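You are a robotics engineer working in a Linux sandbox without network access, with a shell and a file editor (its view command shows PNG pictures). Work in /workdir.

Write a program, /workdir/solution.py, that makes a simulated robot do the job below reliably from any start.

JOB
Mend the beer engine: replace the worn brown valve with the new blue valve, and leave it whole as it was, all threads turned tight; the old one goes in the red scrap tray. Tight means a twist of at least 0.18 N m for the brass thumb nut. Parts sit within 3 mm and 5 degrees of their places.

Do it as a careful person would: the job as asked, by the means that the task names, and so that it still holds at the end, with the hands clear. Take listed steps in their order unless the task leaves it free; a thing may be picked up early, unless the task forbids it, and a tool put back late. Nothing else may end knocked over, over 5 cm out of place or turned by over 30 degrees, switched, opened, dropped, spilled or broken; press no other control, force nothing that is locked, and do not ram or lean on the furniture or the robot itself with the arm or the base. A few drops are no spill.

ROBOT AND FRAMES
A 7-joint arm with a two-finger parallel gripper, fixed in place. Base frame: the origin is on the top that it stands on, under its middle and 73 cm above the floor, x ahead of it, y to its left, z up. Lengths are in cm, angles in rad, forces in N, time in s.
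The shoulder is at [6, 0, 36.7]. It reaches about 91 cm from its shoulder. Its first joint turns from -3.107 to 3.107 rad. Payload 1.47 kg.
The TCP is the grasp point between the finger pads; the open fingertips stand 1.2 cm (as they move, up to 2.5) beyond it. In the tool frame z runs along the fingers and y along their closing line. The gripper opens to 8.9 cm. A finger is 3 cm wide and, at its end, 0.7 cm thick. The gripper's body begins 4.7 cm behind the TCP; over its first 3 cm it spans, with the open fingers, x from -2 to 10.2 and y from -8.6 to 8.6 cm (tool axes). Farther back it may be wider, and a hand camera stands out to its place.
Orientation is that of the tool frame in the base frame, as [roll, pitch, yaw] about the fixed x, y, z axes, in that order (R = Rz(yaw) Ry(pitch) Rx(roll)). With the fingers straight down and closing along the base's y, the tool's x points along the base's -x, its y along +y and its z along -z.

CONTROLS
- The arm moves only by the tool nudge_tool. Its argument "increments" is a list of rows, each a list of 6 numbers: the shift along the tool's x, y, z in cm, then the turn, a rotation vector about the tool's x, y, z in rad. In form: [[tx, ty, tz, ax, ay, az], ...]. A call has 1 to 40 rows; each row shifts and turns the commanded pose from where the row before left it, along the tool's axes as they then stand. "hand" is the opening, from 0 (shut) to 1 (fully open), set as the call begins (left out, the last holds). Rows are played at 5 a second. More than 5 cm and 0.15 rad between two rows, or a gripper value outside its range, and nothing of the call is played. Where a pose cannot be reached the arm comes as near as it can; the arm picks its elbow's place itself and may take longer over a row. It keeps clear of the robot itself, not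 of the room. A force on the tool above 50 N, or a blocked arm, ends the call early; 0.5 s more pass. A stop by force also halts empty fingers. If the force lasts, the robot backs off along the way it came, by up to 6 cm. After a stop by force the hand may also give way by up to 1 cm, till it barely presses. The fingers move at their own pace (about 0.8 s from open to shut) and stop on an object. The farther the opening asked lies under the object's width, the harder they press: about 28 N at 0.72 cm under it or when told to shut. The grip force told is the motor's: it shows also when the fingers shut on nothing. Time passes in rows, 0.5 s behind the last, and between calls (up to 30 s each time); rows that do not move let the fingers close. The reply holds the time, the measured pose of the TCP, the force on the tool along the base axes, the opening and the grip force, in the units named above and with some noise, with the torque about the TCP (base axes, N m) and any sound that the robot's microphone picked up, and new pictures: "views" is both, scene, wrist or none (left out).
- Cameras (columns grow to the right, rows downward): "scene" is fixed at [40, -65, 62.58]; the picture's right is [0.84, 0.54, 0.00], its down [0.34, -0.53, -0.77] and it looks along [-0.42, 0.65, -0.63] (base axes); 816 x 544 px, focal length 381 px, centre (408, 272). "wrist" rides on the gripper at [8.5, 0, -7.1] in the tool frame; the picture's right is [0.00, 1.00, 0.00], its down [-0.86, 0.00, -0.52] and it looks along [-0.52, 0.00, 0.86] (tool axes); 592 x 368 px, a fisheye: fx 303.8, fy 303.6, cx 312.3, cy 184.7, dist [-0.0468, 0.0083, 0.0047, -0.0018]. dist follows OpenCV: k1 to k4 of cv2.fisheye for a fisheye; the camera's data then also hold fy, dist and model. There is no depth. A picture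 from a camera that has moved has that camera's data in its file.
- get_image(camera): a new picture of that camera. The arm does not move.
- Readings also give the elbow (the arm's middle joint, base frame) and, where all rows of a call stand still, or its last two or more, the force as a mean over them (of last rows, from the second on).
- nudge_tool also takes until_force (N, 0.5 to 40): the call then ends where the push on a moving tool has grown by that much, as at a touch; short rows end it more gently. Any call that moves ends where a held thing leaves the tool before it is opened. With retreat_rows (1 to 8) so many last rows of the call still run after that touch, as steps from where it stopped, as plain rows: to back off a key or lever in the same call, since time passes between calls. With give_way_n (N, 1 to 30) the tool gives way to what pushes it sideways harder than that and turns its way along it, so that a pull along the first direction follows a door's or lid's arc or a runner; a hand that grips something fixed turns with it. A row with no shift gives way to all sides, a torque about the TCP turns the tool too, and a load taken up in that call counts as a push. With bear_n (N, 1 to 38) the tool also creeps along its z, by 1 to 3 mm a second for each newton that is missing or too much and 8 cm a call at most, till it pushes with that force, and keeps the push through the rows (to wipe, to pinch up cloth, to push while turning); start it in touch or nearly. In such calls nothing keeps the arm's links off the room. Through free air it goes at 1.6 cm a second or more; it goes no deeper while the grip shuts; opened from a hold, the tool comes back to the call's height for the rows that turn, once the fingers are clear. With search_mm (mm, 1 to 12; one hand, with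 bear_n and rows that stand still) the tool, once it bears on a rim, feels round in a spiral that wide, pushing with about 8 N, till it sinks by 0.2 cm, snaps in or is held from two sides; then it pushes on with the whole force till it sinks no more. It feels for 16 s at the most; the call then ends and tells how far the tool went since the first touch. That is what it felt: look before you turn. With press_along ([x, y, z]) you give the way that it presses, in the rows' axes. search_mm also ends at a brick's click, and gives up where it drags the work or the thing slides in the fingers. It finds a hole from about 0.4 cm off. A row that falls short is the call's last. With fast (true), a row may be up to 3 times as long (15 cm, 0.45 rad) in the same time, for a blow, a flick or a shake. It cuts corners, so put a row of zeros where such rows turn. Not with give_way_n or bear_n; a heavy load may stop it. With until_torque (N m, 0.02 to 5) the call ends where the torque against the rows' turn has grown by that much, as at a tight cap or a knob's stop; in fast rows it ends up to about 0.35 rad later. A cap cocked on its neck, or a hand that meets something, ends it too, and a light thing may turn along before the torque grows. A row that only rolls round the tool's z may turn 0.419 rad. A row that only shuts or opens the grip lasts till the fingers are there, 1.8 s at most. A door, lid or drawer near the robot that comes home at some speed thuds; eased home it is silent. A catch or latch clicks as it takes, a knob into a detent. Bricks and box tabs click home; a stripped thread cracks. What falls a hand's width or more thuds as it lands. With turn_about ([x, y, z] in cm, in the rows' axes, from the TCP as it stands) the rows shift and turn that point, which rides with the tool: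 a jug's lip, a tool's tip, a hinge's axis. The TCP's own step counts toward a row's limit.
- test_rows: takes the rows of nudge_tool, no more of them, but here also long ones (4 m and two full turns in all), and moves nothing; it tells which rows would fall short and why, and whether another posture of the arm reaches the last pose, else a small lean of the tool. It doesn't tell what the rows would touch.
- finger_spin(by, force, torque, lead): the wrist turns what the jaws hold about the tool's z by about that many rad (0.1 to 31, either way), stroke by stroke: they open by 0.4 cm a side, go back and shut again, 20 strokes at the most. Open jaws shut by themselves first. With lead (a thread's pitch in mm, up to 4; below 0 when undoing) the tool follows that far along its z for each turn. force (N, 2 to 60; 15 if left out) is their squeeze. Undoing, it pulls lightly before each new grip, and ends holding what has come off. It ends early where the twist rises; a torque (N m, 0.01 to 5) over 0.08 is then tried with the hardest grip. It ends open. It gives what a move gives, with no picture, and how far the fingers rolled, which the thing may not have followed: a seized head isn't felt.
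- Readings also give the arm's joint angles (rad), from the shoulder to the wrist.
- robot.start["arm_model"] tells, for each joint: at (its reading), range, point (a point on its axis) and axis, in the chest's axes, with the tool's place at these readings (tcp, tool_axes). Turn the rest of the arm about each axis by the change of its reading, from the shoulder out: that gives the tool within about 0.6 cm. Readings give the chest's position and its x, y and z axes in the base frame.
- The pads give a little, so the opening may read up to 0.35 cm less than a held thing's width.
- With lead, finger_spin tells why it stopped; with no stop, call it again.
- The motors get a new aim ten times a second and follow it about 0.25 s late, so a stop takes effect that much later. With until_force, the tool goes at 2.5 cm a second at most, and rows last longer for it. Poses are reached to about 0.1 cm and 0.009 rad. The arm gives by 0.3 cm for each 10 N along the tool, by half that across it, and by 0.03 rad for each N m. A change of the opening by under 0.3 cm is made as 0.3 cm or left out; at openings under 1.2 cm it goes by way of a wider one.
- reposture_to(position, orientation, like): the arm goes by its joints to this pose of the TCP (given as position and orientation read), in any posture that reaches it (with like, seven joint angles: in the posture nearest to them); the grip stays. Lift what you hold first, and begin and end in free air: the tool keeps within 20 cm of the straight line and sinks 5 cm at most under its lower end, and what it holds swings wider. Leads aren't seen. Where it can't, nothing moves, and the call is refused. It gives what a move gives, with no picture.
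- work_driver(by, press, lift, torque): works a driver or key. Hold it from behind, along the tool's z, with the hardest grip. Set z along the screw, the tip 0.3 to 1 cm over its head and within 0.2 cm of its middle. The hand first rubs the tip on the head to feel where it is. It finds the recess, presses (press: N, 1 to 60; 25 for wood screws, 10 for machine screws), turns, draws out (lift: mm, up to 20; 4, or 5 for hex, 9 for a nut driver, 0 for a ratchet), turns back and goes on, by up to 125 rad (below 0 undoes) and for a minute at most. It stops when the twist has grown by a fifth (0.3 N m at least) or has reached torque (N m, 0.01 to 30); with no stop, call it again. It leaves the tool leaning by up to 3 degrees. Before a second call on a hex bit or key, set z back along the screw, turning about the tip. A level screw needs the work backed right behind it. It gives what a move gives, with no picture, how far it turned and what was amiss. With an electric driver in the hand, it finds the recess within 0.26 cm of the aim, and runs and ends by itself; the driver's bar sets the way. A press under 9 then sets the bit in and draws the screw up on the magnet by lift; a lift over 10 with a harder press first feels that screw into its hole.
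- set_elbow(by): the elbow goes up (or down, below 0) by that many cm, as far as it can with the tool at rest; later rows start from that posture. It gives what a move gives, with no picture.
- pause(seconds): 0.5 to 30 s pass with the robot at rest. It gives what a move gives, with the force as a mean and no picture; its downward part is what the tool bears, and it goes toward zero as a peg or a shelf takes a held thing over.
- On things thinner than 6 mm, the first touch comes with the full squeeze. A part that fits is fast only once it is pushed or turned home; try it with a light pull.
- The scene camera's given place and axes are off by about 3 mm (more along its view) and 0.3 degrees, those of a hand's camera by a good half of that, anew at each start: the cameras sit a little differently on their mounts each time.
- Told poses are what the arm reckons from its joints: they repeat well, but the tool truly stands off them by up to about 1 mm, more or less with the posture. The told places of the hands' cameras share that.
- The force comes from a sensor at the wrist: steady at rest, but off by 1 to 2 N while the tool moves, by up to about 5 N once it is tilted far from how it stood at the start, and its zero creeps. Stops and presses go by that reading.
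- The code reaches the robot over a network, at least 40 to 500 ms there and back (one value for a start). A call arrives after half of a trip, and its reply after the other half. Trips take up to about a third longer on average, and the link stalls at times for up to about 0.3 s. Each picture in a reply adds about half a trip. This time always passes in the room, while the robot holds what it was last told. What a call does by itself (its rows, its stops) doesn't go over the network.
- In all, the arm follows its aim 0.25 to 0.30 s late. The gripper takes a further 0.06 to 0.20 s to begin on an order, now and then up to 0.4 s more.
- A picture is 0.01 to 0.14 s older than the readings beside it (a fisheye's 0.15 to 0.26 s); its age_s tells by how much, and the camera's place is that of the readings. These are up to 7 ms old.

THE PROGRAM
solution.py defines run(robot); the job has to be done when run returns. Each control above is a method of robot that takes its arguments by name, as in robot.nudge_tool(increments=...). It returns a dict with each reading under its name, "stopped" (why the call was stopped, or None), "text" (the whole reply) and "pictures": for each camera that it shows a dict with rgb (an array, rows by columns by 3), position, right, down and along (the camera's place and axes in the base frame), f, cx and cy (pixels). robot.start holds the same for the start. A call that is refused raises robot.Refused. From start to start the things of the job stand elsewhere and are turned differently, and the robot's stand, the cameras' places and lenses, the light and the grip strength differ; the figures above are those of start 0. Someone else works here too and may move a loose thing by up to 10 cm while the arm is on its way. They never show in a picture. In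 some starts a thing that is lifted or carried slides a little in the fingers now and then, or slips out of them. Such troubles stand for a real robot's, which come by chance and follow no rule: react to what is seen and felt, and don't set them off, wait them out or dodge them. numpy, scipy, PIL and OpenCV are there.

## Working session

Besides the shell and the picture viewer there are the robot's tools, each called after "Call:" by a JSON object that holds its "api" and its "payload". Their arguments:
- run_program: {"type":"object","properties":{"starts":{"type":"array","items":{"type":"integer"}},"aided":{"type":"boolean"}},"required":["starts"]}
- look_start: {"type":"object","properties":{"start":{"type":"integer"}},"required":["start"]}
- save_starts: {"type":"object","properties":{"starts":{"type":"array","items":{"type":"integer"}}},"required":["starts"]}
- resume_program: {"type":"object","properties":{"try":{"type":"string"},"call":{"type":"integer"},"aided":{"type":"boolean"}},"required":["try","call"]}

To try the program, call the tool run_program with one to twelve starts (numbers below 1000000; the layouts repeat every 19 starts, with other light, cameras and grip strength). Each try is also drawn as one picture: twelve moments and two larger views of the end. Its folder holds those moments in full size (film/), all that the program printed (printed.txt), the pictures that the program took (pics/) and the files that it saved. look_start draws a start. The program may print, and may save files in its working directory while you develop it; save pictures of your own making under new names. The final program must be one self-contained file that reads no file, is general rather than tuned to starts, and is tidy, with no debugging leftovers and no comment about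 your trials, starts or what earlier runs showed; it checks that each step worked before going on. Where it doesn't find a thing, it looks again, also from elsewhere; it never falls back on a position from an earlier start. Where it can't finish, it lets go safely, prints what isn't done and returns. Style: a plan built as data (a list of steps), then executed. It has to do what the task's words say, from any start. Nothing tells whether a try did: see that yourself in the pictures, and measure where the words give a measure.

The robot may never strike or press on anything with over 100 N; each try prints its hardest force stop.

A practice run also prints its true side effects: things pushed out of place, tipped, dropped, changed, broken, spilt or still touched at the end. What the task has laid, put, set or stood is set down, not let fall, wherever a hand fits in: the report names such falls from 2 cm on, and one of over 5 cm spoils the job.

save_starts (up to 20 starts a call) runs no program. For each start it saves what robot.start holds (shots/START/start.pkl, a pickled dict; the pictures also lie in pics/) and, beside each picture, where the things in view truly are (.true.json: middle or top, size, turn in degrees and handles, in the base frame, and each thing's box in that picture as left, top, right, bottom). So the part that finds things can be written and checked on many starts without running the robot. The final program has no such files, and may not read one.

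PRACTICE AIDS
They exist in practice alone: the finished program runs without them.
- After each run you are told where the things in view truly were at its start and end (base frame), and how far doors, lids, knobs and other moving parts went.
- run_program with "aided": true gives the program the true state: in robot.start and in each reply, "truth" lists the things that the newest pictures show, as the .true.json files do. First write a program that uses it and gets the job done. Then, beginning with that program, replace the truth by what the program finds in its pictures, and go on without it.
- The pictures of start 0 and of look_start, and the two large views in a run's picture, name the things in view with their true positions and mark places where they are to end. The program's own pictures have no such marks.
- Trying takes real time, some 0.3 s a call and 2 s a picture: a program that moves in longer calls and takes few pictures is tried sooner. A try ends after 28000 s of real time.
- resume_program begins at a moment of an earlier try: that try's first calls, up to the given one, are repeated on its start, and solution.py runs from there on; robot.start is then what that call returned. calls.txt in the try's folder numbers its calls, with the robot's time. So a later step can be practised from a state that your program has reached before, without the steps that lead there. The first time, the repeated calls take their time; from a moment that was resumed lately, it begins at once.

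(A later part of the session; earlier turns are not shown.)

```bash
cd /workdir && cat src/job.py
```

```text
# ---------------------------------------------------------------- the job

SEEN = 0.42                     # a likeness above this counts as the thing
FAINT = 0.33                    # one above this does if nothing better turns up
GONE = 0.25                     # one under this means that it is not where it should be
TIGHT = 0.28                    # N m to which the nuts are done up
STROKE = 2.3                    # a nut is turned from this far on one side of outward to as far on the other
EASED = 3.5                     # with this opening the fingers turn round a nut and clear the gland
STACK = ("near nut", "far nut", "top plate", "piston", "barrel")    # in the order in which they come off
YAWS = np.arange(-18, 18) * np.pi / 18
LEANS = sorted(np.r_[np.arange(-11, 7) / 10, 0.65], key=abs)        # at which the hand still clears the bench
LOOKOUTS = ((4, 0.0), (0, 1.7), (0, -1.7), (-12, -1.7), (-12, 0.0), (-12, 1.7), (12, 2.4), (20, 1.7), (20, 0.0),
            (20, -1.7), (12, -2.4))     # for a search: (how far on along the bench, the tool's swing off outward)
PROBES = [np.zeros(3)] + [radius * heading(2 * np.pi * k / count)
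                          for radius, count in ((0.08, 6), (0.16, 12), (0.25, 16)) for k in range(count)]


def seat_height(kind):
    """Of the foot of a part that lies loose in its seat."""
    return NUT_RESTS if kind is NUT else kind.home


def tip_toward(pose, yaw):
    """How far a thing's top is tipped toward a heading."""
    axis = axes_of(pose)[:, 2]
    return float(np.arctan2(axis @ heading(yaw), axis[2]))


def way_down(kind, upright, tip):
    """(lean of the tool, tip of the part) for putting down, as near to standing as the hand can, a part that was
    picked up at a tip and that would stand with the tool at a lean of `upright`."""
    for new_tip in (0.0, kind.on_side, -kind.on_side, tip):
        lean = wrap(upright + new_tip)
        if min(LEANS) - 0.1 < lean < max(LEANS) + 0.1:
            break
    return float(np.clip(lean, min(LEANS), max(LEANS))), new_tip


def grip_place(kind, pose, yaw, lean):
    """Where the TCP is in a grip that keeps the fingers off the ground, as the part lies and once it is put down."""
    def least(angle):
        return 0.15 + 1.5 * abs(np.sin(angle)) + (fingertips(kind.width) - PAD_MIDDLE) * np.cos(angle)

    tip = tip_toward(pose, yaw)
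    next_lean, next_tip = way_down(kind, lean - tip, tip)
    usual = kind.grip - PAD_MIDDLE
    pads = placed(UP * (min(usual, kind.height - 0.6) if next_tip else max(usual, least(next_lean))), pose)
    pads[2] = max(pads[2], placed(shape(kind), pose)[:, 2].min() + least(lean))
    return pads - PAD_MIDDLE * tool_axes(yaw, lean)[:, 2]


def grip_lines(kind):
    """The lines along which jaws can shut on a part, in its own axes: (middle, direction, width, spare depth)."""
    for radius, low, high in kind.body:
        count = int((high - low) / 2) + 1
        for z in low + (np.arange(count) + 0.5) * (high - low) / count:
            yield from ((z * UP, way, 2 * radius, 0.6) for way in heading(YAWS))
        if high < FULL_OPENING:
            yield from ((high / 2 * UP, way, high, radius - 0.3) for way in (UP, -UP))
    if kind.slab:
        _, y, z = kind.slab
        for x, side in product((-3, 0, 3), (1, -1)):
            yield np.array([x, 0, z / 2]), np.array([0, side, 0]), 2 * y, 0.9


def any_grips(kind, pose, points):
    """(cost, place, axes, the kind with that grip's widths) for grips from any slant, coming in along the tool."""
    own = placed(shape(kind), pose)
    points = points[np.linalg.norm(points - middle(kind, pose), axis=1) < 28]
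    for centre, way, width, depth in grip_lines(kind):
        centre, y = placed(centre, pose), axes_of(pose) @ way
        z = unit(y[2] * y - UP)
        taken = replace(kind, width=width, opening=min(width + 1.3, FULL_OPENING),
                        squeeze=max(width - kind.width + kind.squeeze, 0))
        blocks = hand_blocks(taken.opening)
        for lean, back, aside in product(np.arange(-7, 8) / 10, np.arange(0, depth + 0.01, 0.3), (0, -0.7, 0.7)):
            axes = np.column_stack([np.cross(y, z), y, z]) @ turn([0, lean, 0])
            place = centre + axes @ [aside, 0, 1.0 - back - fingertips(width)]
            grounded = place[2] - hang(axes, blocks) < own[:, 2].min() + 0.1
            if axes[2, 2] > -0.75 or grounded or not within_reach(place, axes):
                continue
            local = (own - place) @ axes
            if gap_to(local[(np.abs(local[:, 1]) > width / 2 + 0.15) | (local[:, 2] < -3.8)], blocks) > 0.2:
                gap = gap_to((points - place) @ axes, blocks)
                slant, lever = np.arccos(min(-axes[2, 2], 1)), apart(centre, middle(kind, pose))
                cost = (0.6 * slant + 0.3 * back / depth + 0.3 * abs(aside) + 0.04 * lever
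                        - min(gap, 1.2) - 2 * min(gap, 0) - (taken.opening - width))
                if gap > -0.5:
                    yield cost, place, axes, taken


@dataclass
class Hold:
    """A thing in the hand."""
    thing: Thing
    kind: Kind                  # with the widths of this grip
    foot: np.ndarray            # in the tool's axes
    axes: np.ndarray            # in the tool's axes
    lean: float                 # of the tool when the thing is upright, or when it lies as it lay if `tip` is None
    tip: float = None           # of the thing as it was picked up
    seen: np.ndarray = None     # where the picture put the foot when it was last known
    balked: bool = False        # whether it has met something on being put down

    @property
    def block(self):
        """The block that it fills, with a margin beyond it for sliding."""
        x, y, z = (shape(self.kind) @ self.axes.T + self.foot).T
        return x.min(), x.max(), np.abs(y).max(), z.max() + 1.0

    @property
    def depth(self):
        """How far it can slide before it is out of the fingers."""
        return float(fingertips(self.kind.width) - (shape(self.kind) @ self.axes[2]).min() - self.foot[2])

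    @property
    def further_slide(self):
        """How far it may slide beyond that margin."""
        return float(np.clip(self.depth - 2.0, 0.0, 2.0))

    def yaw_for(self, pose):
        return bearing(axes_of(pose) @ self.axes[0])


class Job:
    def __init__(self, robot):
        self.robot, self.arm = robot, Arm(robot)
        self.frame = self.bench = self.hold = None
        self.views, self.things, self.homes = [], {}, {}
        self.rebuilding = self.jolted = False

    # ---- getting about

    def obstacles(self, *but):
        others = [placed(shape(thing.kind), thing.pose) for thing in self.things.values()
                  if thing.pose is not None and thing not in but]
        return np.concatenate([self.bench.fixtures] + others)

    def cross(self, place, yaw, lean, opening):
        """Takes the empty hand up and across to over a place. False if that is beyond the arm."""
        arm, points = self.arm, self.obstacles()
        blocks = hand_blocks(max(arm.width, opening or 0))
        path = path_through(arm.route(place, yaw, lean), 1.0)
        z = max(place[2], 19.0, *(headroom(points, *pose, blocks, 1.4) for pose in path))
        self.rise(z)
        options = {} if opening is None else {"hand": opening / FULL_OPENING}
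        arrived = arm.untwist() and arm.go_round(at_height(place, z), yaw, lean, **options)
        self.expect(not arm.reading["stopped"], "the hand meets something on its way")
        return arrived

    def travel(self, place, yaw, lean=0.0, opening=None):
        """Like `cross`; if the arm cannot lean on the way, it goes upright and leans once it is there."""
        if not self.cross(place, yaw, lean, opening):
            self.cross(place, yaw, 0.0, opening)
            self.expect(self.cross(place, yaw, lean, opening), "the arm cannot get across")

    def carry(self, place, yaw, lean=0.0):
        """Takes the held thing over a place, never below it."""
        points = self.obstacles() + self.hold.further_slide * UP
        path = Route(self.arm, self.bench, points, self.hold.block).to(place, yaw, lean)
        note('carry', len(path), [np.round(self.bench.local(p) - self.hold.foot[2] * UP) for p, _ in path[::3]])  #D
        self.rise(path[0][0][2])
        arrived = self.arm.follow(path[1:])
        self.check_hold()
        return arrived

    def expect(self, went_well, complaint):
        self.check_hold()
        if not went_well:
            raise Trouble(complaint)

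    def rise(self, z):
        """Straight up. If the wrist comes to the end of its bend, an empty hand gives up its lean on the way."""
        arm = self.arm
        risen = arm.aim[2] > z - 0.1 or arm.to_height(z, 1.5 if self.hold else 3.0)
        if not (risen or self.hold or arm.reading["stopped"]):
            risen = arm.line(at_height(arm.aim, z), tool_axes(arm.yaw), 1.5)
        self.expect(risen, "the arm cannot rise")
        self.expect(arm.level(), "the hand cannot be set level")

    def sink(self, z):
        """Down through what should be free air; False if something is in the way."""
        return self.arm.to_height(z, 1.0, until_force=4)

    def view_from(self, place, yaw):
        if self.bench:
            self.travel(place, yaw, opening=FULL_OPENING)
            place = at_height(place, max(place[2], headroom(self.obstacles(), place, tool_axes(yaw),
                                                            hand_blocks(FULL_OPENING), 1.4)))
        self.expect(self.arm.go_round(place, yaw, rest=2), "the arm cannot get to a viewpoint")
        return self.arm.look()

    # ---- finding the engine and its surroundings

    def find_engine(self):
        arm = self.arm
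        self.rise(34.0)
        start, views = arm.aim, [View(picture) for picture in self.robot.start["pictures"].values()]
        for swing in (None, -2.4, -1.2, 0.0, 1.2, 2.4):
            if swing is not None:
                views.append(self.view_from(start, outward(start) + swing))
            for place, _ in engine_guesses(views, SHOULDER, 62):
                facing = np.clip(wrap(bearing(start - place) - outward(start)), -WRIST_SWING, WRIST_SWING)
                for nearer in (0.0, 5.0, 9.0):
                    stand = start + nearer * heading(bearing(place - start))
                    views.append(self.view_from(stand, outward(start) + facing))
                    shown = self.sight_nuts(views[-1], place, 0.3)
                    if shown == 2:
                        return
                    if not shown:
                        break
        raise Trouble("the engine is not to be seen")

    def sight_nuts(self, view, near, least):
        """How many nuts a view shows near a place. Two that are the right way apart set the engine's frame."""
        place, yaw = engine_guesses([view], near, 12, 1)[0]
        nuts, scores = zip(*(locate(view, NUT, pose_at(place + side * ROD_X * heading(yaw), NUT.home), 1.5)
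                             for side in (-1, 1)))
        note('sight', place, yaw, [n[:2] for n in nuts], scores)  #D
        if min(scores) < least or abs(apart(*nuts) - 2 * ROD_X) > 0.5:
            return int(max(scores) > SEEN)
        self.set_frame(*nuts)
        return 2

    def set_frame(self, one, other):
        near, far = sorted((one[:2], other[:2]), key=lambda place: apart(place, SHOULDER))
        self.frame = pose_at((near + far) / 2, 0, bearing(far - near))
        self.homes = {"near nut": near, "far nut": far}

    def measure_engine(self):
        """Looks at the nuts from all round, which tells both where they are and how the camera sits."""
        arm = self.arm
        self.view_from(at_height(self.frame, arm.aim[2]), self.frame[3])
        self.expect(arm.untwist(), "the hand meets something on its way")
        sights = (self.view_from(at_height(self.frame, 27), self.frame[3] + swing) for swing in (0.0, 1.3, -1.3))
        if not any(self.sight_nuts(view, self.frame, SEEN) == 2 for view in sights):
            raise Trouble("the engine is not where it was seen")
        centre, straight = at_height(self.frame, 0), outward(self.frame)
        close = [self.view_from(centre + 18.5 * UP, straight + swing) for swing in (2.2, 1.1, 0.0, -1.1, -2.2)]
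        self.rise(32.0)
        self.views = [self.view_from(centre + 32 * UP, self.frame[3] + swing) for swing in (-np.pi / 2, np.pi / 2, 0.0)]
        for _ in range(2):
            arm.mount, nuts = calibrate(close, self.views, list(self.homes.values()))
            self.set_frame(*nuts)
        self.views += close
        note('mount', arm.mount, 'frame', self.frame)  #D

    def survey_bench(self):
        self.things = {name: Thing(name, kind, pose_at(self.homes.get(name, self.frame), kind.home, self.frame[3]))
                       for name, kind in (("near nut", NUT), ("far nut", NUT), ("top plate", PLATE), ("piston", PISTON),
                                          ("barrel", BARREL), ("old valve", OLD_VALVE))}
        along = heading(self.frame[3])
        beyond = min(26.0, 62 - apart(self.frame, SHOULDER))
        self.views.append(self.view_from(at_height(self.frame, 32) + beyond * along, self.frame[3]))
        self.bench = Bench(self.frame, self.views)
        for name, kind in (("new valve", NEW_VALVE), ("tray", TRAY)):
            self.things[name] = Thing(name, kind)
            self.seek(self.things[name], self.frame, 45, self.views)
        note('leaflet', self.bench.leaflet, [(t.name, t.pose) for t in self.things.values()][-2:])  #D

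    def viewpoints(self, near):
        """(place, yaw) of the hand for looking at a place from several sides, and then at the bench round it."""
        x, y, _ = self.bench.local(at_height(near, 0))
        for ahead, swing in LOOKOUTS:
            place = placed(np.array([x + ahead, np.clip(y, -6, 6), 27.0]), self.frame)
            reach = apart(place, SHOULDER)
            place += heading(outward(place)) * (np.clip(reach, 25, 62) - reach)
            yield place, outward(place) + swing

    def seek(self, thing, near, half, views=()):
        """Finds a coloured thing that stands on the bench: in the views at hand, else in new ones from all round."""
        def best_of(some):
            return max(((pose, score) for view in some for pose, score in sightings(view, thing.kind, near, half)
                        if not self.bench.behind_leaflet(self.bench.local(pose[:3]))),
                       key=lambda sighting: sighting[1], default=(None, 0.0))

        thing.pose, thing.last, (pose, score) = None, near, best_of(views)
        for viewpoint in self.viewpoints(near):
            if score > 0.62:
                break
            pose, score = max((pose, score), best_of([self.view_from(*viewpoint)]), key=lambda sighting: sighting[1])
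        note('seek', thing.name, pose, score)  #D
        if score < 0.52:
            raise Trouble(f"the {thing.name} is not to be seen standing on the bench")
        thing.pose = pose
< truncated lines 286-771 >
... lift
            note('stroke', stroke, arm.twist, arm.place, arm.width, truth(name, nut.pose))  #D
            if nut.pose[2] > NUT_RESTS - 0.05 and not self.thread_holds(nut):
                self.draw_out()
                return self.park()
        raise Trouble(f"the {name} does not come off")

    def thread_holds(self, nut):
        """Pulls lightly at the gripped nut. If it comes along, it is in the hand from then on."""
        arm, aim, z = self.arm, self.arm.aim[2], self.arm.place[2]
        holds = not arm.to_height(aim + 0.5, 0.06, rest=2, until_force=5)
        note('tug', holds, arm.place[2] - z, arm.force)  #D
        if holds:
            arm.to_height(aim)
        else:
            nut.pose[2] = min(nut.pose[2], NUT_RESTS + 0.06) + arm.place[2] - z
            self.register(nut)
        return holds

    def remove(self, name):
        if self.at_home(self.things[name]):
            self.pick_up(self.things[name])
            self.park()

    def scrap(self, name):
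        valve, tray = self.things[name], self.things["tray"]
        self.seek(tray, tray.pose, 14)
        if self.scrapped(valve):
            return
        self.fetch(valve)
        self.set_down(*self.choose_tray_spot())
        self.seek(tray, tray.pose, 14)
        if not self.scrapped(valve):
            valve.pose, valve.last = None, valve.pose
            raise Trouble(f"the {name} is not in the tray")

    # ---- putting together

    def fetch(self, thing):
        """Picks a part up with the tool upright, moving it to where that can be done first."""
        self.rebuilding = True
        for _ in range(3):
            self.pick_up(thing)
            if abs(self.hold.lean) < 0.05:
                return
            self.park()
        raise Trouble(f"the {thing.name} cannot be taken upright")

    def bring_over(self, place, z, yaw):
        axes = tool_axes(yaw)
        self.expect(self.carry(self.tool_for(place, z + 1.5, axes), yaw), "the arm cannot get over the engine")
        self.arm.settle(self.arm.aim, axes, 0.06)
        self.track_hold()

    def enter(self, place, rim, through, yaw, force):
        """Lowers the held part from over `rim` until its foot is under `through`, trying all round where it catches."""
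        arm, axes = self.arm, tool_axes(yaw)
        for probe in PROBES:
            above = self.tool_for(at_height(place, 0) + probe, rim + 0.25, axes)
            if arm.aim[2] > above[2] + 0.5:
                arm.line(at_height(above, arm.aim[2]))
                self.sink(above[2])
            arm.to_height(above[2])
            arm.settle(above, axes)
            miss = self.held_pose()[:2] - place[:2]  #D
            arm.to_height(self.tool_for(place, through - 0.25, axes)[2], 0.1, until_force=force)
            touched = arm.reading["stopped"]
            self.check_hold()
            note('enter', self.hold.thing.name, probe[:2], miss, self.held_pose(), arm.force, arm.reading['stopped'] is not None, truth(self.hold.thing.name, self.held_pose()))  #D
            if self.held_pose()[2] >= through:
                self.track_hold()
            foot = self.held_pose()[2]
            if foot < through:
                return
            if not touched:
                note('swap', arm.reading['joint angles'])  #D
                self.expect(arm.swap_elbow(), "the hand meets something on its way")
            elif foot < rim - 0.7:
                rim = foot + 0.1
        raise Trouble(f"the {self.hold.thing.name} does not go in")

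    def seat(self, force):
        """Lowers the entered part until it stands, and checks that it is home."""
        arm, kind = self.arm, self.hold.thing.kind
        for _ in range(3):
            home = arm.place[2] - self.held_pose()[2] + kind.home
            if arm.aim[2] < home + 0.5 or arm.to_height(home + 0.4, 0.5, until_force=force):
                arm.to_height(home - 0.1 - 0.04 * force, 0.1, until_force=force)
            self.check_hold()
            note('seat', self.held_pose(), arm.force, truth(self.hold.thing.name, self.held_pose()))  #D
            if abs(self.held_pose()[2] - kind.home) > 0.15:
                self.track_hold()
            if self.held_pose()[2] < kind.home + 0.2:
                return
            force = min(2 * force, 35)
        raise Trouble(f"the {self.hold.thing.name} does not go home")

    def release_in_engine(self):
        self.arm.to_height(self.arm.place[2] + 0.02)
        self.let_go(pose_at(self.held_pose(), self.hold.thing.kind.home, self.frame[3]))

    def inspect(self, thing):
        """Looks whether a part that was let go sits in the middle of the engine."""
        self.arm.follow([], 2)
        pose, score = locate(self.arm.look(), thing.kind, thing.pose, 0.6)
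        note('seated', thing.name, pose - self.frame, score, truth(thing.name, pose))  #D
        if score > SEEN and apart(pose, self.frame) > 0.3:
            raise Trouble(f"the {thing.name} does not sit right")
        if score > SEEN:
            thing.pose = pose

    def build_on(self, name, fit):
        """The pose of a part that should be in its seat by now; if it has been knocked out, it is fitted again."""
        thing, next_up = self.things[name], self.things[STACK[STACK.index(name) - 1]]
        if self.at_home(next_up):
            return thing.pose
        if self.seated(thing):
            view, before = self.view_from(at_height(self.frame, 0), self.frame[3]), thing.pose
            if confirm(view, thing.kind, before, 0.4, SEEN if self.jolted else GONE) is None:
                self.search(thing)
                thing.pose = before if self.seated(thing) else thing.pose
        if not self.seated(thing):
            self.put_in_order()
            fit(name)
        return thing.pose

    def fit_valve(self, name):
        arm, valve, yaw = self.arm, self.things[name], self.engine_yaw(NEW_VALVE)
        if self.at_home(valve):
            self.search(valve)
        if self.at_home(valve):
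            self.travel(at_height(self.frame, 9.0), yaw)
            self.expect(self.sink(9.0), "the fingers cannot get to the valve")
            valve.pose = pose_at(self.frame, NEW_VALVE.home)
        else:
            self.fetch(valve)
            self.bring_over(self.frame, 2.9, yaw)
            self.enter(self.frame, 2.9, 2.7, yaw, 6)
            arm.to_height(arm.aim[2] - 2.2, 0.1, until_force=22)
            self.check_hold()
            note('pushed', self.held_pose(), arm.force, arm.reading['stopped'] is not None, truth(name, self.held_pose()))  #D
            self.release_in_engine()
        self.press_home(valve)
        self.inspect(valve)
        self.jolted = False

    def press_home(self, valve):
        """Presses on the valve with the shut fingers, then feels how high it stands."""
        arm, top = self.arm, NEW_VALVE.home + NEW_VALVE.height + fingertips(0.0)
        arm.jaws(0.0)
        for force in (34, 40, 40):
            arm.to_height(top - 2.0, 0.1, until_force=force)
            arm.to_height(arm.place[2] + 0.7, rest=1)
            arm.to_height(top - 0.6, 0.05, until_force=3)
            proud = arm.place[2] - top
            note('pressed', force, proud, arm.force, truth(valve.name, valve.pose))  #D
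            self.rise(top + 1.5)
            if -0.4 < proud < 0.15:
                return arm.jaws(NEW_VALVE.opening)
        raise Trouble(f"the {valve.name} does not go home")

    def fit_barrel(self, name):
        if self.jolted and not self.at_home(self.things[name]):
            self.fit_valve("new valve")
        self.fetch(self.things[name])
        self.bring_over(self.frame, 4.4, self.frame[3])
        self.enter(self.frame, 2.9, 2.42, self.frame[3], 6)
        self.seat(4)
        self.release_in_engine()
        self.inspect(self.things[name])

    def fit_piston(self, name):
        barrel = self.build_on("barrel", self.fit_barrel)
        self.fetch(self.things[name])
        self.bring_over(barrel, PLATE.home, self.frame[3])
        self.enter(barrel, PLATE.home, PLATE.home - 2.4, self.frame[3], 3)
        self.seat(5)
        self.release_in_engine()
        self.inspect(self.things[name])

    def fit_plate(self, name):
        piston, top = self.build_on("piston", self.fit_piston), PISTON.home + PISTON.height
        self.fetch(self.things[name])
        self.bring_over(piston, top, self.frame[3])
        self.enter(piston, top, top - 0.8, self.frame[3], 4)
        self.enter(self.frame, ROD_TOP, PLATE.home + 0.6, self.frame[3], 4)
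        self.seat(6)
        self.release_in_engine()
        self.inspect(self.things[name])

    def put_on(self, nut):
        """Slips a nut over its rod and lets go just above the thread, which pulls it true with a jerk."""
        rod = self.home_of(nut)
        self.fetch(nut)
        self.bring_over(rod, ROD_TOP, self.frame[3])
        self.enter(rod, ROD_TOP, NUT_RESTS + 0.5, self.frame[3], 4)
        self.let_go(pose_at(rod, NUT_RESTS))

    def run_on(self, name):
        """Turns a nut down its rod to just short of the plate, which it would tilt on its own."""
        arm, nut = self.arm, self.things[name]
        if not self.at_home(nut) or nut.pose[2] > NUT_RESTS:
            self.put_on(nut)
        self.straddle(nut)
        for stroke in range(24):
            self.regrip(nut)
            angle = arm.swing_to(-STROKE)
            arm.roll(angle, angle * PITCH / (2 * np.pi), 0.3, until_torque=0.12)
            nut.pose[2] += (angle - arm.swing_to(-STROKE)) * PITCH / (2 * np.pi)
            note('on', stroke, angle - arm.swing_to(-STROKE), arm.force, arm.twist, arm.place, truth(name, nut.pose))  #D
            if arm.reading["stopped"] or nut.pose[2] < NUT.home + 0.05:
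                break
            if stroke == 2 and not self.thread_holds(nut):
                raise Trouble(f"the {name} does not take the thread")
        arm.jaws(NUT.opening)
        nut.pose[2] = NUT.home
        self.rise(NUT_TOP + 4.5)

    def straddle(self, nut):
        """Brings the open fingers round a nut that should be on its rod, which is then the axis to turn about."""
        self.reach_for(nut)
        if not self.at_home(nut):
            raise Trouble(f"the {nut.name} is not on its rod")
        nut.pose[:2] = self.home_of(nut)

    def wind_back(self, nut):
        """Opens the fingers round a nut and turns them to where a stroke begins."""
        arm = self.arm
        arm.jaws(EASED)
        arm.roll(arm.swing_to(STROKE))
        arm.settle(grip_place(NUT, nut.pose, 0.0, 0.0), play=0.06)

    def regrip(self, nut):
        self.wind_back(nut)
        if not self.grip(NUT):
            raise Trouble(f"the {nut.name} cannot be gripped")

    def twist_at_rest(self):
        readings = []
        for _ in range(5):
            self.arm.follow([], 1)
            readings.append(self.arm.twist)
        return float(np.mean(readings))

    def tighten(self, name):
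        """Turns a nut on in small steps until it has withstood the wanted twist in five of them."""
        arm, nut, twists = self.arm, self.things[name], [0.0] * 5
        self.straddle(nut)
        for _ in range(3):
            self.wind_back(nut)
            slack = self.twist_at_rest()
            arm.jaws(0.0)
            arm.roll(-1.5 * STROKE, step=0.08, until_torque=0.12)
            while arm.swing_to(-STROKE) < 0 and twists[-5] < TIGHT:
                arm.roll(-0.04, rest=1)
                twists = sorted(twists + [arm.twist - slack])
                note('tight', arm.twist - slack, bearing(arm.axes[:, 0]), arm.width, truth(name, nut.pose))  #D
            if twists[-5] > TIGHT - 0.04:
                break
        arm.jaws(NUT.opening)
        self.rise(NUT_TOP + 4.5)
        note('firm', name, twists[-5], len(twists))  #D
        if twists[-5] < TIGHT - 0.07:
            raise Trouble(f"the {name} does not come tight")

    def withdraw(self):
        self.rise(28.0)

    # ---- mishaps

    def free_hand(self):
        """Puts down what is held, or lets go of what is gripped."""
        self.check_hold()
        if self.hold:
            self.draw_out()
            self.park()
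        elif self.arm.reading["grasp_force"] > 5:
            self.arm.jaws(self.arm.width + 1.0)

    def put_in_order(self):
        """Frees the hand, finds what is lost, and stands on the bench whatever has fallen over or onto the engine."""
        self.free_hand()
        for thing in sorted(self.things.values(), key=lambda each: each.kind is not TRAY):
            if thing.pose is None and thing.kind is TRAY:
                self.seek(thing, thing.last, 25)
            elif thing.pose is None:
                self.search(thing)
            for passes_left in range(5, -1, -1):
                if self.on_bench(thing) or self.at_home(thing) or self.scrapped(thing):
                    break
                if not passes_left:
                    raise Trouble(f"the {thing.name} cannot be stood up")
                self.pick_up(thing)
                self.park()

    def do(self, action, *names):
        """Carries out a step of the plan; after a mishap puts things in order and takes the step up again."""
        for tries_left in range(6, -1, -1):
            try:
                self.put_in_order()
                return getattr(self, action)(*names)
            except Trouble as trouble:
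                note('TROUBLE', trouble)  #D
                if not tries_left:
                    raise
                print(f"Trying again: {trouble}.")

    def lower_load(self):
        """Lets go of what is still held, on whatever lies under it."""
        if self.hold and not self.sink(-1.0) and self.arm.reading["stopped"]:
            self.let_go(self.held_pose())

    def give_up(self):
        for action in (self.free_hand, self.lower_load, self.withdraw):
            with suppress(Trouble, self.robot.Refused):
                action()


PLAN = [
    ("find_engine",),
    ("measure_engine",),
    ("survey_bench",),
    ("unscrew", "near nut"),
    ("unscrew", "far nut"),
    ("remove", "top plate"),
    ("remove", "piston"),
    ("remove", "barrel"),
    ("scrap", "old valve"),
    ("fit_valve", "new valve"),
    ("fit_barrel", "barrel"),
    ("fit_piston", "piston"),
    ("fit_plate", "top plate"),
    ("run_on", "far nut"),
    ("run_on", "near nut"),
    ("tighten", "near nut"),
    ("tighten", "far nut"),
    ("tighten", "near nut"),
    ("withdraw",),
]


def run(robot):
    robot = Logged(robot)  #D
    job = Job(robot)
    first = load_state(job)  #D
    for index, step in enumerate(PLAN):
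        if index < first: continue  #D
        save_state(job, index)  #D
        note('==', index, *step)  #D
        try:
            job.do(*step)
        except (Trouble, robot.Refused) as trouble:
            note('GIVE UP', trouble)  #D
            job.give_up()
            print(f"Stopped: {trouble}. Not done:", "; ".join(" ".join(step) for step in PLAN[index:]))
            return
    print("The beer engine is mended.")
```

```bash
cd /workdir && sed -n 286,540p src/job.py
```

```text
    def resting_places(self, thing, near, half):
        """Places near a point on which a part may have come to rest: the bench, the engine, or its own seat."""
        kind, plate = thing.kind, self.things["top plate"].pose
        places = lattice(near, half, 0.25 if kind.paint else 0.5, 0.3).reshape(-1, 3)
        ahead, aside, _ = ((places - SHOULDER) @ turn(outward(self.frame) * UP)).T
        before_robot = ahead > np.maximum(0.65 * np.abs(aside), 9)
        places = places[before_robot & ~self.bench.behind_leaflet(self.bench.local(places))]
        for pose, z in [(self.frame, BLOCK_TOP)] + [(plate, PLATE.slab[2])] * (plate is not None):
            over = (np.abs((places - pose[:3]) @ axes_of(pose))[:, :2] < [6.0, 3.1]).all(1) & (places[:, 2] == 0.3)
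            places = np.concatenate([places, places[over] + (pose[2] + z - 0.3) * UP])
        homes = [home for home in (self.homes.values() if kind is NUT else [self.frame]) if apart(home, near) < half + 2]
        return np.concatenate([places] + [lattice(home, 0.35 * kind.radius, 0.5, z).reshape(-1, 3)
                                          for home in homes for z in np.arange(kind.home, kind.free, 0.4)])

    def credit(self, thing, pose):
        """How far to believe a match: less if it runs into something or floats, or is upside down and hides detail."""
        kind = thing.kind
        alike = [other for other in self.things.values()
                 if other.pose is not None and {kind, other.kind} <= {NUT, OLD_VALVE}]
        if any(np.linalg.norm(middle(other.kind, other.pose) - middle(kind, pose)) < 1.6 + self.at_home(other)
               for other in alike):
            return 0.0
        others, own = self.obstacles(), placed(shape(kind), pose)
        by_seat = apart(pose, self.home_of(thing)) < 0.7 * kind.radius and axes_of(pose)[2, 2] > 0.8 and pose[2] > 1
        clashes = within(kind, (others - pose[:3]) @ axes_of(pose), 0.5).any() and not by_seat
        over_ground = (own[:, 2] - self.bench.ground(own)).min()
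        over_others = KDTree(own).query(others, distance_upper_bound=5.0)[0].min() - 1.0
        off = np.clip(max(-over_ground - 0.2, (min(over_ground, over_others) - 0.6) / 2), 0, 0.6)
        return min(1.0 - 0.3 * clashes, 1.0 - 0.75 * off) * (0.9 if axes_of(pose)[2, 2] < -0.9 else 1.0)

    def make_out(self, thing, views, near, half):
        """(likeness, pose), best first, for a lost part near a place."""
        kind, places = thing.kind, self.resting_places(thing, near, half)
        if kind.paint:
            around = disc_points(0.7, 1.0) + places[:, None]
            places = places[sum(painted(view, kind.paint[0], around).mean(1) > 0.25 for view in views) >= 2]
        found = fallen_poses(views, kind, places, lambda pose: self.credit(thing, pose)) if len(places) else []
        return sorted(found, key=lambda each: -each[0])

    def search(self, thing):
        """Finds a part however it lies: from high up, first near where it was last. Each find is checked from close."""
        kind, views, checked, finds = thing.kind, [], [], []
        thing.pose, thing.last = None, thing.last if thing.pose is None else thing.pose
        viewpoints = list(self.viewpoints(thing.last))
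        for some, half, enough in ((viewpoints[:3], 14, SEEN), (viewpoints[3:], 30, FAINT)):
            views += [self.view_from(*viewpoint) for viewpoint in some]
            for score, pose in self.make_out(thing, views, thing.last, half):
                centre = middle(kind, pose)
                if score < FAINT or len(checked) >= len(views) or any(apart(centre, other) < 2 for other in checked):
                    continue
                note('guess', thing.name, score, pose, truth(thing.name, centre))  #D
                checked.append(centre)
                finds += self.make_out(thing, self.views_round(kind, centre), centre, 1.5)[:1]
                note('checked', finds[-1:], finds and truth(thing.name, middle(kind, finds[-1][1])))  #D
                if finds and finds[-1][0] > SEEN:
                    break
            score, pose = max(finds, key=lambda find: find[0], default=(0, None))
            if score > enough:
                thing.pose = self.squared(thing, pose)
                return
        raise Trouble(f"the {thing.name} is not to be found")

    def views_round(self, kind, centre):
        reach = apart(centre, SHOULDER)
        place = centre + heading(outward(centre)) * (np.clip(reach, 25, 64) - reach) + (7 + 1.2 * kind.size) * UP
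        return [self.view_from(place, outward(place) + swing) for swing in (-2.1, 0.0, 2.1)]

    def squared(self, thing, pose):
        """A pose that is as good as upright made exactly so, and put on the bench or its seat if it is that near."""
        kind = thing.kind
        if np.hypot(*pose[4:]) * kind.size > 0.45:
            return pose
        level = seat_height(kind) if self.at_home(thing, pose) else 0.0
        return pose_at(middle(kind, pose), level if abs(level - pose[2]) < 0.33 else pose[2], pose[3])

    def home_of(self, thing):
        return self.homes.get(thing.name, self.frame)

    def at_home(self, thing, pose=None):
        """Whether a thing is on or in its own seat of the engine."""
        pose = thing.pose if pose is None else pose
        return stands(pose) and pose[2] > 1.0 and apart(pose, self.home_of(thing)) < 0.6

    def seated(self, thing):
        """Whether it is all the way down there, and not askew."""
        return self.at_home(thing) and thing.pose[2] == thing.kind.home

    def scrapped(self, thing):
        tray = self.things["tray"]
        x, y, z = (middle(thing.kind, thing.pose) - tray.pose[:3]) @ axes_of(tray.pose)
        return thing.kind is OLD_VALVE and abs(x) < TRAY.slab[0] - 1 and abs(y) < TRAY.slab[1] - 1 and z < 2.2

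    @staticmethod
    def on_bench(thing):
        return not (thing.pose[2] or thing.pose[4:].any())

    # ---- choosing grips and places

    def engine_yaw(self, kind):
        """Along the tie rods; for a valve a little off, so that the camera sees past the rod."""
        return self.frame[3] + 0.24 * (kind in VALVES)

    def best_grip(self, kind, pose, points, yaws, leans=(0.0,), room=0.8, limit=np.inf):
        """(cost, yaw, lean) of the grip with most room and least turn and lean; if none costs under `limit`, that."""
        best = (limit, 0.0, 0.0)
        for lean in leans:
            for yaw in yaws:
                tip = tip_toward(pose, yaw)
                next_lean, next_tip = way_down(kind, lean - tip, tip)
                cost = (2 * abs(wrap(yaw - self.frame[3])) + sum(40 * abs(a) + 20 * a * a for a in (lean, next_lean))
                        + 8 * bool(lean) + 200 * abs(next_tip) + 200 * abs(wrap(lean - tip + next_tip - next_lean)))
                if cost >= best[0]:
                    continue
                place, axes, blocks = self.hand_at(kind, pose, yaw, lean)
                gap = clearance(points, place, axes, blocks) if within_reach(place, axes) else 0.0
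                cost += 4 * max(2.0 - gap, 0) ** 2
                if gap > room and cost < best[0] and self.arm.can_lean(place, axes):
                    best = (cost, yaw, lean)
        return best

    def usual_grip(self, kind, pose, points, room, limit=np.inf):
        """Like `best_grip`, of all those with level jaws from which the part can be stood up."""
        axis = axes_of(pose)[:, 2]
        if kind.slab:
            yaws = pose[3] + np.array([0, np.pi])
        else:
            yaws = self.frame[3] + YAWS if abs(axis[2]) > 0.97 else bearing(axis) + np.array([0, np.pi])
        return self.best_grip(kind, pose, points, yaws, LEANS, room, limit)

    def choose_grip(self, thing):
        """(yaw, lean) of the hand for a part, or None if there is no room. A barrel may be stood on either end."""
        kind, poses = thing.kind, [thing.pose]
        if self.at_home(thing):
            return self.engine_yaw(kind), 0.0
        if is_patch(kind, thing.pose):
            poses.append(pose_of(placed(kind.height * UP, thing.pose), axes_of(thing.pose) * [1, -1, -1]))
        grips = [self.usual_grip(kind, pose, self.obstacles(thing), 0.3) for pose in poses]
        cost, yaw, lean = min(grips)
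        note('grip', thing.name, cost, wrap(yaw - outward(thing.pose)), lean)  #D
        thing.pose = poses[grips.index(min(grips))]
        return (yaw, lean) if cost < np.inf else None

    def choose_any_grip(self, thing):
        """(run-up, place, axes, kind) of the best grip in reach that is unlike those that have failed, or None."""
        shunned, grips = list(thing.failed), any_grips(thing.kind, thing.pose, self.obstacles(thing))
        for _, place, axes, kind in sorted(grips, key=lambda grip: grip[0]):
            if any(np.linalg.norm(place - grip[0]) < 1.5 and np.abs(axes - grip[1]).max() < 0.2 for grip in shunned):
                continue
            run_up = place + axes[:, 2] * max(18 - place[2], 5) / axes[2, 2]
            if self.arm.can_reach(run_up, place, axes):
                note('any', thing.name, _, 'w', kind.width, 'down', axes[2], self.bench.local(place), len(shunned))  #D
                return run_up, place, axes, kind
            shunned.append((place, axes))
            if len(shunned) > 40:
                break
        return None

    @staticmethod
    def hand_at(kind, pose, yaw, lean=0.0):
        return grip_place(kind, pose, yaw, lean), tool_axes(yaw, lean), hand_blocks(kind.opening)

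    def choose_parking(self, thing, lean, off=None):
        """A pose on the bench for the held part. Those still in the engine get places too, the bulkiest first."""
        parts = [self.things[name] for name in STACK]
        later = [part for part in parts if part.pose is not None and self.at_home(part) and not self.rebuilding]
        valve, tray = self.things["new valve"], self.things["tray"]
        fixed = np.concatenate([self.bench.fixtures, placed(shape(TRAY), tray.pose)])
        hands = [self.hand_at(kind, pose_at(self.frame, kind.home), self.engine_yaw(kind))
                 for kind in (BARREL, OLD_VALVE)]
        if valve.pose is not None and self.on_bench(valve):
            for pose in (valve.pose, pose_at(tray.pose, TRAY_FLOOR)):
                grip = self.best_grip(NEW_VALVE, pose, fixed, self.frame[3] + YAWS, LEANS, room=0.4)[1:]
                hands.append(self.hand_at(NEW_VALVE, pose, *grip))
        if off is not None:
            hands.append((at_height(off, 0), tool_axes(0.0), [(-8.0, 8.0, 8.0, 0.0)]))
        everyone = sorted(later + [thing], key=lambda part: -part.kind.bulk)
        lane = [self.hand_at(BARREL, pose_at(placed(np.array([0, y, 0]), self.frame), 5.5), self.frame[3])
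                for y in (-7, 7) if later]
        for queue, room, ways in ((everyone, 0.8, lane), (everyone, 0.8, []), (everyone, 0.4, []), ([thing], 0.4, [])):
            planned = {}
            for part in queue:
                earlier = STACK[:STACK.index(part.name)] if part in later else ()
                shapes = {name: placed(shape(self.things[name].kind), pose) for name, pose in planned.items()}
                there = [self.obstacles(part, *(self.things[name] for name in earlier))]
                there += [points for name, points in shapes.items() if name in earlier]
                after = [self.hand_at(self.things[name].kind, pose, pose[3]) for name, pose in planned.items()
                         if name not in earlier]
                pose = self.free_pose(part.kind, np.concatenate(there), np.concatenate(there + list(shapes.values())),
                                      hands + ways + after, lean * (part is thing), room)
                if pose is None:
                    break
                if part is thing:
                    note('park', thing.name, self.bench.local(pose[:3]), wrap(pose[3] - self.frame[3]), len(planned), room)  #D
                    return pose
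                planned[part.name] = pose
        raise Trouble(f"there is no room on the bench for the {thing.name}")

    def handy_places(self, kind, taken, reaches=(28, 56)):
        """(cost, place) on bare bench, cheapest first: near the engine, in easy reach, with room, far from the edge."""
        places = placed(lattice([0, 0], 42, 0.7).reshape(-1, 3), self.frame)
        reach = np.linalg.norm(places - SHOULDER, axis=1)
        spare = np.minimum(self.bench.room_at(places), KDTree(taken[:, :2]).query(places[:, :2])[0] - 0.4) - kind.radius
        costs = (0.2 * np.linalg.norm(places - self.frame[:3], axis=1) + 0.7 * np.maximum(reaches[0] - reach, 0)
                 + np.maximum(reach - reaches[1], 0) + 1.5 * np.maximum(3.0 - spare, 0)
                 + 0.06 * kind.size * np.maximum(16 - self.bench.edge_from(places), 0))
        usable = np.flatnonzero((spare > 0.8) & (reach > 24) & (reach < 66))
        return [(costs[k], places[k]) for k in usable[np.argsort(costs[usable])]]

    def gap_round(self, kind, pose, taken):
        """The room that a part would have all round; none if it would not be on bare bench."""
        own = placed(shape(kind), pose)
        x, y, _ = ((own - pose[:3]) @ tool_axes(pose[3])).T
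        gap = clearance(taken, at_height(pose, 0), tool_axes(pose[3]), [(x.min(), x.max(), np.abs(y).max(), 9.0)])
        return gap * (self.bench.room_at(own).min() > 0.8)

    def can_put(self, pose, lean, points, room):
        """Whether the hand gets to where it puts the held part down."""
        axes = tool_axes(self.hold.yaw_for(pose), lean)
        place = self.tool_for(pose, pose[2], axes)
        gap = clearance(points, place, axes, hand_blocks(self.hold.kind.opening)) if within_reach(place, axes) else 0.0
        return gap > room and self.arm.can_lean(place, axes)

    def free_pose(self, kind, there, taken, hands, lean, room):
        """The handiest pose on bare bench with the part off `taken` and out of `hands`, and its grip off `there`."""
        least, best = np.inf, None
        for place_cost, place in self.handy_places(kind, taken, (28 + 8 * abs(lean), 56)):
            if place_cost + 1.0 >= least:
                break
            for turned in sorted(YAWS[::3], key=abs):
                pose = pose_at(place, 0, self.frame[3] + turned)
                gap = self.gap_round(kind, pose, taken) if place_cost + 2 * abs(turned) < least else 0
                cost = place_cost + self.best_grip(kind, pose, there, [pose[3]], room=room)[0] if gap else np.inf
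                if cost >= least:
                    continue
                gap = min(gap, *(clearance(placed(shape(kind), pose), *hand) for hand in hands))
                cost += 2 * max(2.5 - gap, 0)
                if gap > room + 0.4 and cost < least and (not lean or self.can_put(pose, lean, there, 1.2 * room)):
                    least, best = cost, pose
        return best

    def choose_laying(self, lean):
        """A pose on the bench for the held part with the tool at a lean, from which a usual grip gets on with it."""
        kind, points = self.hold.thing.kind, self.obstacles()
        places = self.handy_places(kind, points, (34, 54))
        for room, coarse in ((1.0, 3), (0.6, 2), (0.35, 1)):
            for (_, place), turned in product(places[::coarse], sorted(YAWS[::coarse], key=abs)):
                pose = resting(kind, place, tool_axes(self.frame[3] + turned, lean) @ self.hold.axes)
                limit = 200 * max(np.hypot(*pose[4:]), 1.0)
                if (self.gap_round(kind, pose, points) > 1.5 * room and self.can_put(pose, lean, points, room)
                        and self.usual_grip(kind, pose, points, room, limit)[0] < limit):
                    note('lay', self.bench.local(pose[:3]), pose[3:], room)  #D
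                    return pose
        raise Trouble(f"there is no room on the bench to turn the {self.hold.thing.name} over")
```

```bash
cd /workdir && sed -n 540,775p src/job.py
```

```text
    def choose_tray_spot(self):
        """Where in the tray the hand can set a valve down, and with what lean."""
        tray, points, best = self.things["tray"].pose, self.obstacles(), (np.inf, None, 0.0)
        yaws, leans = tray[3] + np.arange(8) * np.pi / 4, [lean for lean in LEANS if abs(lean) < SLIGHT_LEAN]
        for offset in sorted(lattice([0, 0], 3, 1.0).reshape(-1, 3), key=np.linalg.norm):
            pose, off_middle = pose_at(placed(offset, tray), TRAY_FLOOR), np.linalg.norm(offset)
            limit = best[0] - off_middle
            cost, yaw, lean = self.best_grip(OLD_VALVE, pose, points, yaws, leans, 0.4, limit)
            if cost < limit:
                best = (cost + off_middle, pose_at(pose, TRAY_FLOOR, yaw), lean)
        if best[1] is None:
            raise Trouble("the hand cannot get into the tray")
        return best[1:]

    # ---- taking hold and letting go

    def close_in(self, thing, yaw, lean):
        """Brings the open fingers round a thing. False if it is not there any more."""
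        arm, kind = self.arm, thing.kind
        axes = tool_axes(yaw, lean)
        top = placed(shape(kind), thing.pose)[:, 2].max()
        if self.at_home(thing) and kind in (PLATE, NUT):
            top = max(top, PISTON.home + PISTON.height - 1.0)
        self.travel(at_height(grip_place(kind, thing.pose, yaw, lean), top + 4.0), yaw, lean, kind.opening)
        for z, half in ((top + 4.0, 1.5), (None, 0.5)):
            place = grip_place(kind, thing.pose, yaw, lean)
            place = place if z is None else at_height(place, z)
            over = arm.line(at_height(place, arm.aim[2]), axes)
            if not (over and self.sink(place[2]) and arm.settle(place, axes, 0.05)):
                return False
            if thing.pose[4:].any():
                continue
            pose = confirm(arm.look(), kind, thing.pose, half, SEEN if z and self.on_bench(thing) else GONE)
            if pose is None:
                return False
            note('at', thing.name, truth(thing.name, pose))  #D
            if z or apart(pose, thing.pose) > 0.25:
                thing.pose = pose
                if kind.slab:
                    yaw = pose[3] + np.pi * round((yaw - pose[3]) / np.pi)
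                    axes = tool_axes(yaw, lean)
        return arm.settle(grip_place(kind, thing.pose, yaw, lean), axes)

    def reach_for(self, thing):
        for attempt in range(6):
            grip = self.choose_grip(thing)
            if grip is None or (attempt == 3 and not self.at_home(thing)):
                self.pull_clear(thing)
            elif self.close_in(thing, *grip):
                return
            else:
                self.rise(19.0)
                if attempt or not self.at_home(thing):
                    self.search(thing)
        raise Trouble(f"the fingers cannot get round the {thing.name}")

    def pull_clear(self, thing):
        """Takes a part that is hemmed in from whatever slant is open, and lays it down where there is room."""
        arm, grip = self.arm, self.choose_any_grip(thing)
        if grip is None:
            return self.make_room(thing)
        run_up, place, axes, kind = grip
        self.travel(run_up, bearing(axes[:, 0]), opening=kind.opening)
        near = place - 4 * axes[:, 2]
        there = (arm.line(run_up, axes) and arm.line(near, axes, 1.0, until_force=6) and arm.settle(near, axes, 0.05)
                 and (arm.line(place, axes, 0.3, until_force=6) or np.linalg.norm(arm.place - place) < 0.4))
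        if not (there and self.grip(kind)):
            note('missed', there, arm.width, arm.place - place, truth(thing.name, middle(kind, thing.pose)))  #D
            thing.failed += ((place, axes),)
            arm.jaws(kind.opening)
            arm.line(run_up, axes, 1.5)
            return self.search(thing)
        foot = (thing.pose[:3] - arm.place) @ arm.axes
        self.hold = Hold(thing, kind, foot, arm.axes.T @ axes_of(thing.pose), arm.lean)
        thing.pose, thing.last = None, thing.pose
        blocks, level = hand_blocks(arm.width) + [self.hold.block], tool_axes(arm.yaw, arm.lean)
        out = next((point for point in np.linspace(place, run_up, 12)[1:]
                    if headroom(self.obstacles(), point, level, blocks, 0.5) < point[2]), run_up)
        self.expect(arm.line(out, axes, 0.5, until_force=10), f"the {thing.name} is caught")
        self.rise(out[2])
        self.park()

    def make_room(self, thing):
        """Moves the nearest parked part away from one that the fingers cannot get at."""
        centre = middle(thing.kind, thing.pose)
        parked = [part for part in map(self.things.get, STACK) if part.pose is not None and self.on_bench(part)]
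        for part in sorted(parked, key=lambda each: apart(each.pose, centre) - each.kind.bulk):
            if part is not thing and apart(part.pose, centre) - part.kind.bulk < 8 and self.choose_grip(part):
                note('room', thing.name, 'by moving', part.name)  #D
                self.pick_up(part)
                return self.park(off=centre)
        raise Trouble(f"there is no room to grip the {thing.name}")

    def gripping(self, kind):
        return abs(self.arm.width - kind.width) < 0.3 and self.arm.reading["grasp_force"] > 5

    def grip(self, kind):
        """Shuts the fingers on a thing that is between them."""
        self.arm.jaws(kind.squeeze)
        return self.gripping(kind)

    def register(self, thing):
        """Notes how a thing that has just been gripped lies in the hand."""
        arm = self.arm
        foot = (thing.pose[:3] - arm.place) @ arm.axes * [1, 0, 1]
        tip = tip_toward(thing.pose, arm.yaw)
        upright = round(arm.lean - tip, 2)
        self.hold = Hold(thing, thing.kind, foot, tool_axes(0.0, upright).T, upright, tip)
        thing.pose, thing.last = None, thing.pose
        if abs(tip) < 0.25:
            self.hold.seen = self.foot_seen(0.3)[0]
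        note('hold', thing.name, foot, self.hold.lean, 'seen', self.hold.seen, 'w', arm.width, truth_in_hand(thing.name))  #D

    def pick_up(self, thing):
        for attempt in range(3):
            self.reach_for(thing)
            if self.grip(thing.kind):
                self.register(thing)
                return self.draw_out()
            self.arm.jaws(thing.kind.opening)
            if attempt or not self.at_home(thing):
                self.search(thing)
        raise Trouble(f"the {thing.name} cannot be gripped")

    def draw_out(self):
        """Lifts a held part that is in its seat straight out of it. If it catches, it is left there for a new grip."""
        thing, kind = self.hold.thing, self.hold.thing.kind
        for _ in range(3):
            pose = self.held_pose()
            if self.at_home(thing, pose) and pose[2] < kind.free - 0.2:
                drawn = self.arm.to_height(kind.free + self.hold.foot[2], 0.5, until_force=40 if kind in VALVES else 10)
                self.check_hold()
                if not drawn:
                    self.let_go(pose_at(pose, seat_height(kind), pose[3]))
                    raise Trouble(f"the {thing.name} is caught")
                self.arm.follow([], 1)
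                self.track_hold()

    def held_pose(self):
        arm, hold = self.arm, self.hold
        return pose_of(arm.place + arm.axes @ hold.foot, arm.axes @ hold.axes)

    def foot_seen(self, play):
        """Where the picture shows the held thing's foot, in the tool's axes, and its likeness."""
        arm, kind = self.arm, self.hold.thing.kind
        view, pose = arm.look(), self.held_pose()
        shifts = np.arange(-play, 0.3, 0.04)[:, None] * axes_of(pose)[:, 2]
        pose[:3] += shifts[likeness(view, kind, pose, shifts).argmax()]
        pose = refine([view], kind, pose, [0.1, 0.1, 0.2, 0, 0, 0])
        return (pose[:3] - arm.place) @ arm.axes, float(likeness(view, kind, pose)[0])

    def check_hold(self):
        """A slide in the fingers eases the grip only for a moment; if it stays slack, the thing has gone."""
        if self.hold and not self.gripping(self.hold.kind):
            self.arm.follow([], 3)
            thing = self.hold.thing
            if not self.gripping(self.hold.kind):
                thing.last, self.hold = self.held_pose(), None
                self.jolted |= apart(thing.last, self.frame) < 12
                raise Trouble(f"the {thing.name} slipped out of the fingers")

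    def track_hold(self):
        """Looks whether the held thing has slid in the fingers, and allows for it."""
        self.check_hold()
        hold = self.hold
        if hold.seen is None:
            return
        seen, score = self.foot_seen(max(hold.depth, 3.0))
        slid = seen - hold.seen
        note('track', hold.thing.name, 'slid', slid, score, truth_in_hand(hold.thing.name))  #D
        if score > GONE and np.linalg.norm(slid) > 0.1:
            hold.foot, hold.seen = hold.foot + slid * [abs(slid[0]) > 0.08, 0, 1], seen

    def tool_for(self, place, z, axes):
        """Where the TCP is when the held thing's foot is at a place and height."""
        return at_height(place, z) - axes @ self.hold.foot

    def let_go(self, pose):
        thing = self.hold.thing
        self.arm.jaws(self.hold.kind.opening)
        self.hold, thing.pose = None, pose
        self.rise(max(placed(shape(thing.kind), pose)[:, 2].max() + 4.0, self.arm.aim[2] + 1.0))

    def set_down(self, pose, lean):
        """Puts the held thing on the level surface at a pose. If it meets that too soon twice, it sits askew."""
        arm, hold, yaw = self.arm, self.hold, self.hold.yaw_for(pose)
        thing, axes = hold.thing, tool_axes(yaw, lean)
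        over = self.tool_for(pose, pose[2] + 2.0, axes)
        free = self.carry(over, yaw, lean) and self.sink(over[2])
        arm.follow([], 1)
        self.track_hold()
        level = self.tool_for(pose, pose[2], axes)[2]
        free = free and self.sink(level + 0.5) and arm.to_height(level - 3.0, 0.12, until_force=2.5)
        self.check_hold()
        if self.held_pose()[2] > pose[2] + 0.7:
            self.track_hold()
        foot = self.held_pose()
        note('down', thing.name, foot, free, arm.force, truth(thing.name, middle(thing.kind, foot)))  #D
        if free or foot[2] > pose[2] + (3.0 if hold.balked else 0.7) or apart(foot, pose) > 2.0:
            hold.balked = True
            self.bench.mark(pose)
            raise Trouble(f"the {thing.name} does not come to rest where it should")
        self.let_go(np.r_[foot[:2], pose[2], foot[3], pose[4:]])
        if hold.balked or hold.tip is None or abs(hold.tip) > 0.15:
            self.search(thing)

    def park(self, off=None):
        """Stands the held part on the bench, well off any place given; or lays it there, if it won't turn that far."""
        hold = self.hold
        lean, tip = (hold.lean, None) if hold.tip is None else way_down(hold.kind, hold.lean, hold.tip)
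        self.set_down(self.choose_parking(hold.thing, lean, off) if tip == 0 else self.choose_laying(lean), lean)

    # ---- taking apart

    def unscrew(self, name):
        arm, nut = self.arm, self.things[name]
        if not self.at_home(nut):
            return
        self.reach_for(nut)
        if nut.pose[2] == NUT.home:
            self.homes[name] = nut.pose[:2].copy()
        for stroke in range(14):
            arm.jaws(EASED)
            arm.roll(arm.swing_to(-STROKE), rest=2)
            if not self.grip(NUT):
                raise Trouble(f"the {name} cannot be gripped")
            if stroke == 0:
                arm.roll(0.6, step=0.1)
            lift = PITCH * STROKE / np.pi
            arm.roll(arm.swing_to(STROKE), lift)
            nut.pose[2] += lift
            note('stroke', stroke, arm.twist, arm.place, arm.width, truth(name, nut.pose))  #D
            if nut.pose[2] > NUT_RESTS - 0.05 and not self.thread_holds(nut):
                self.draw_out()
                return self.park()
```

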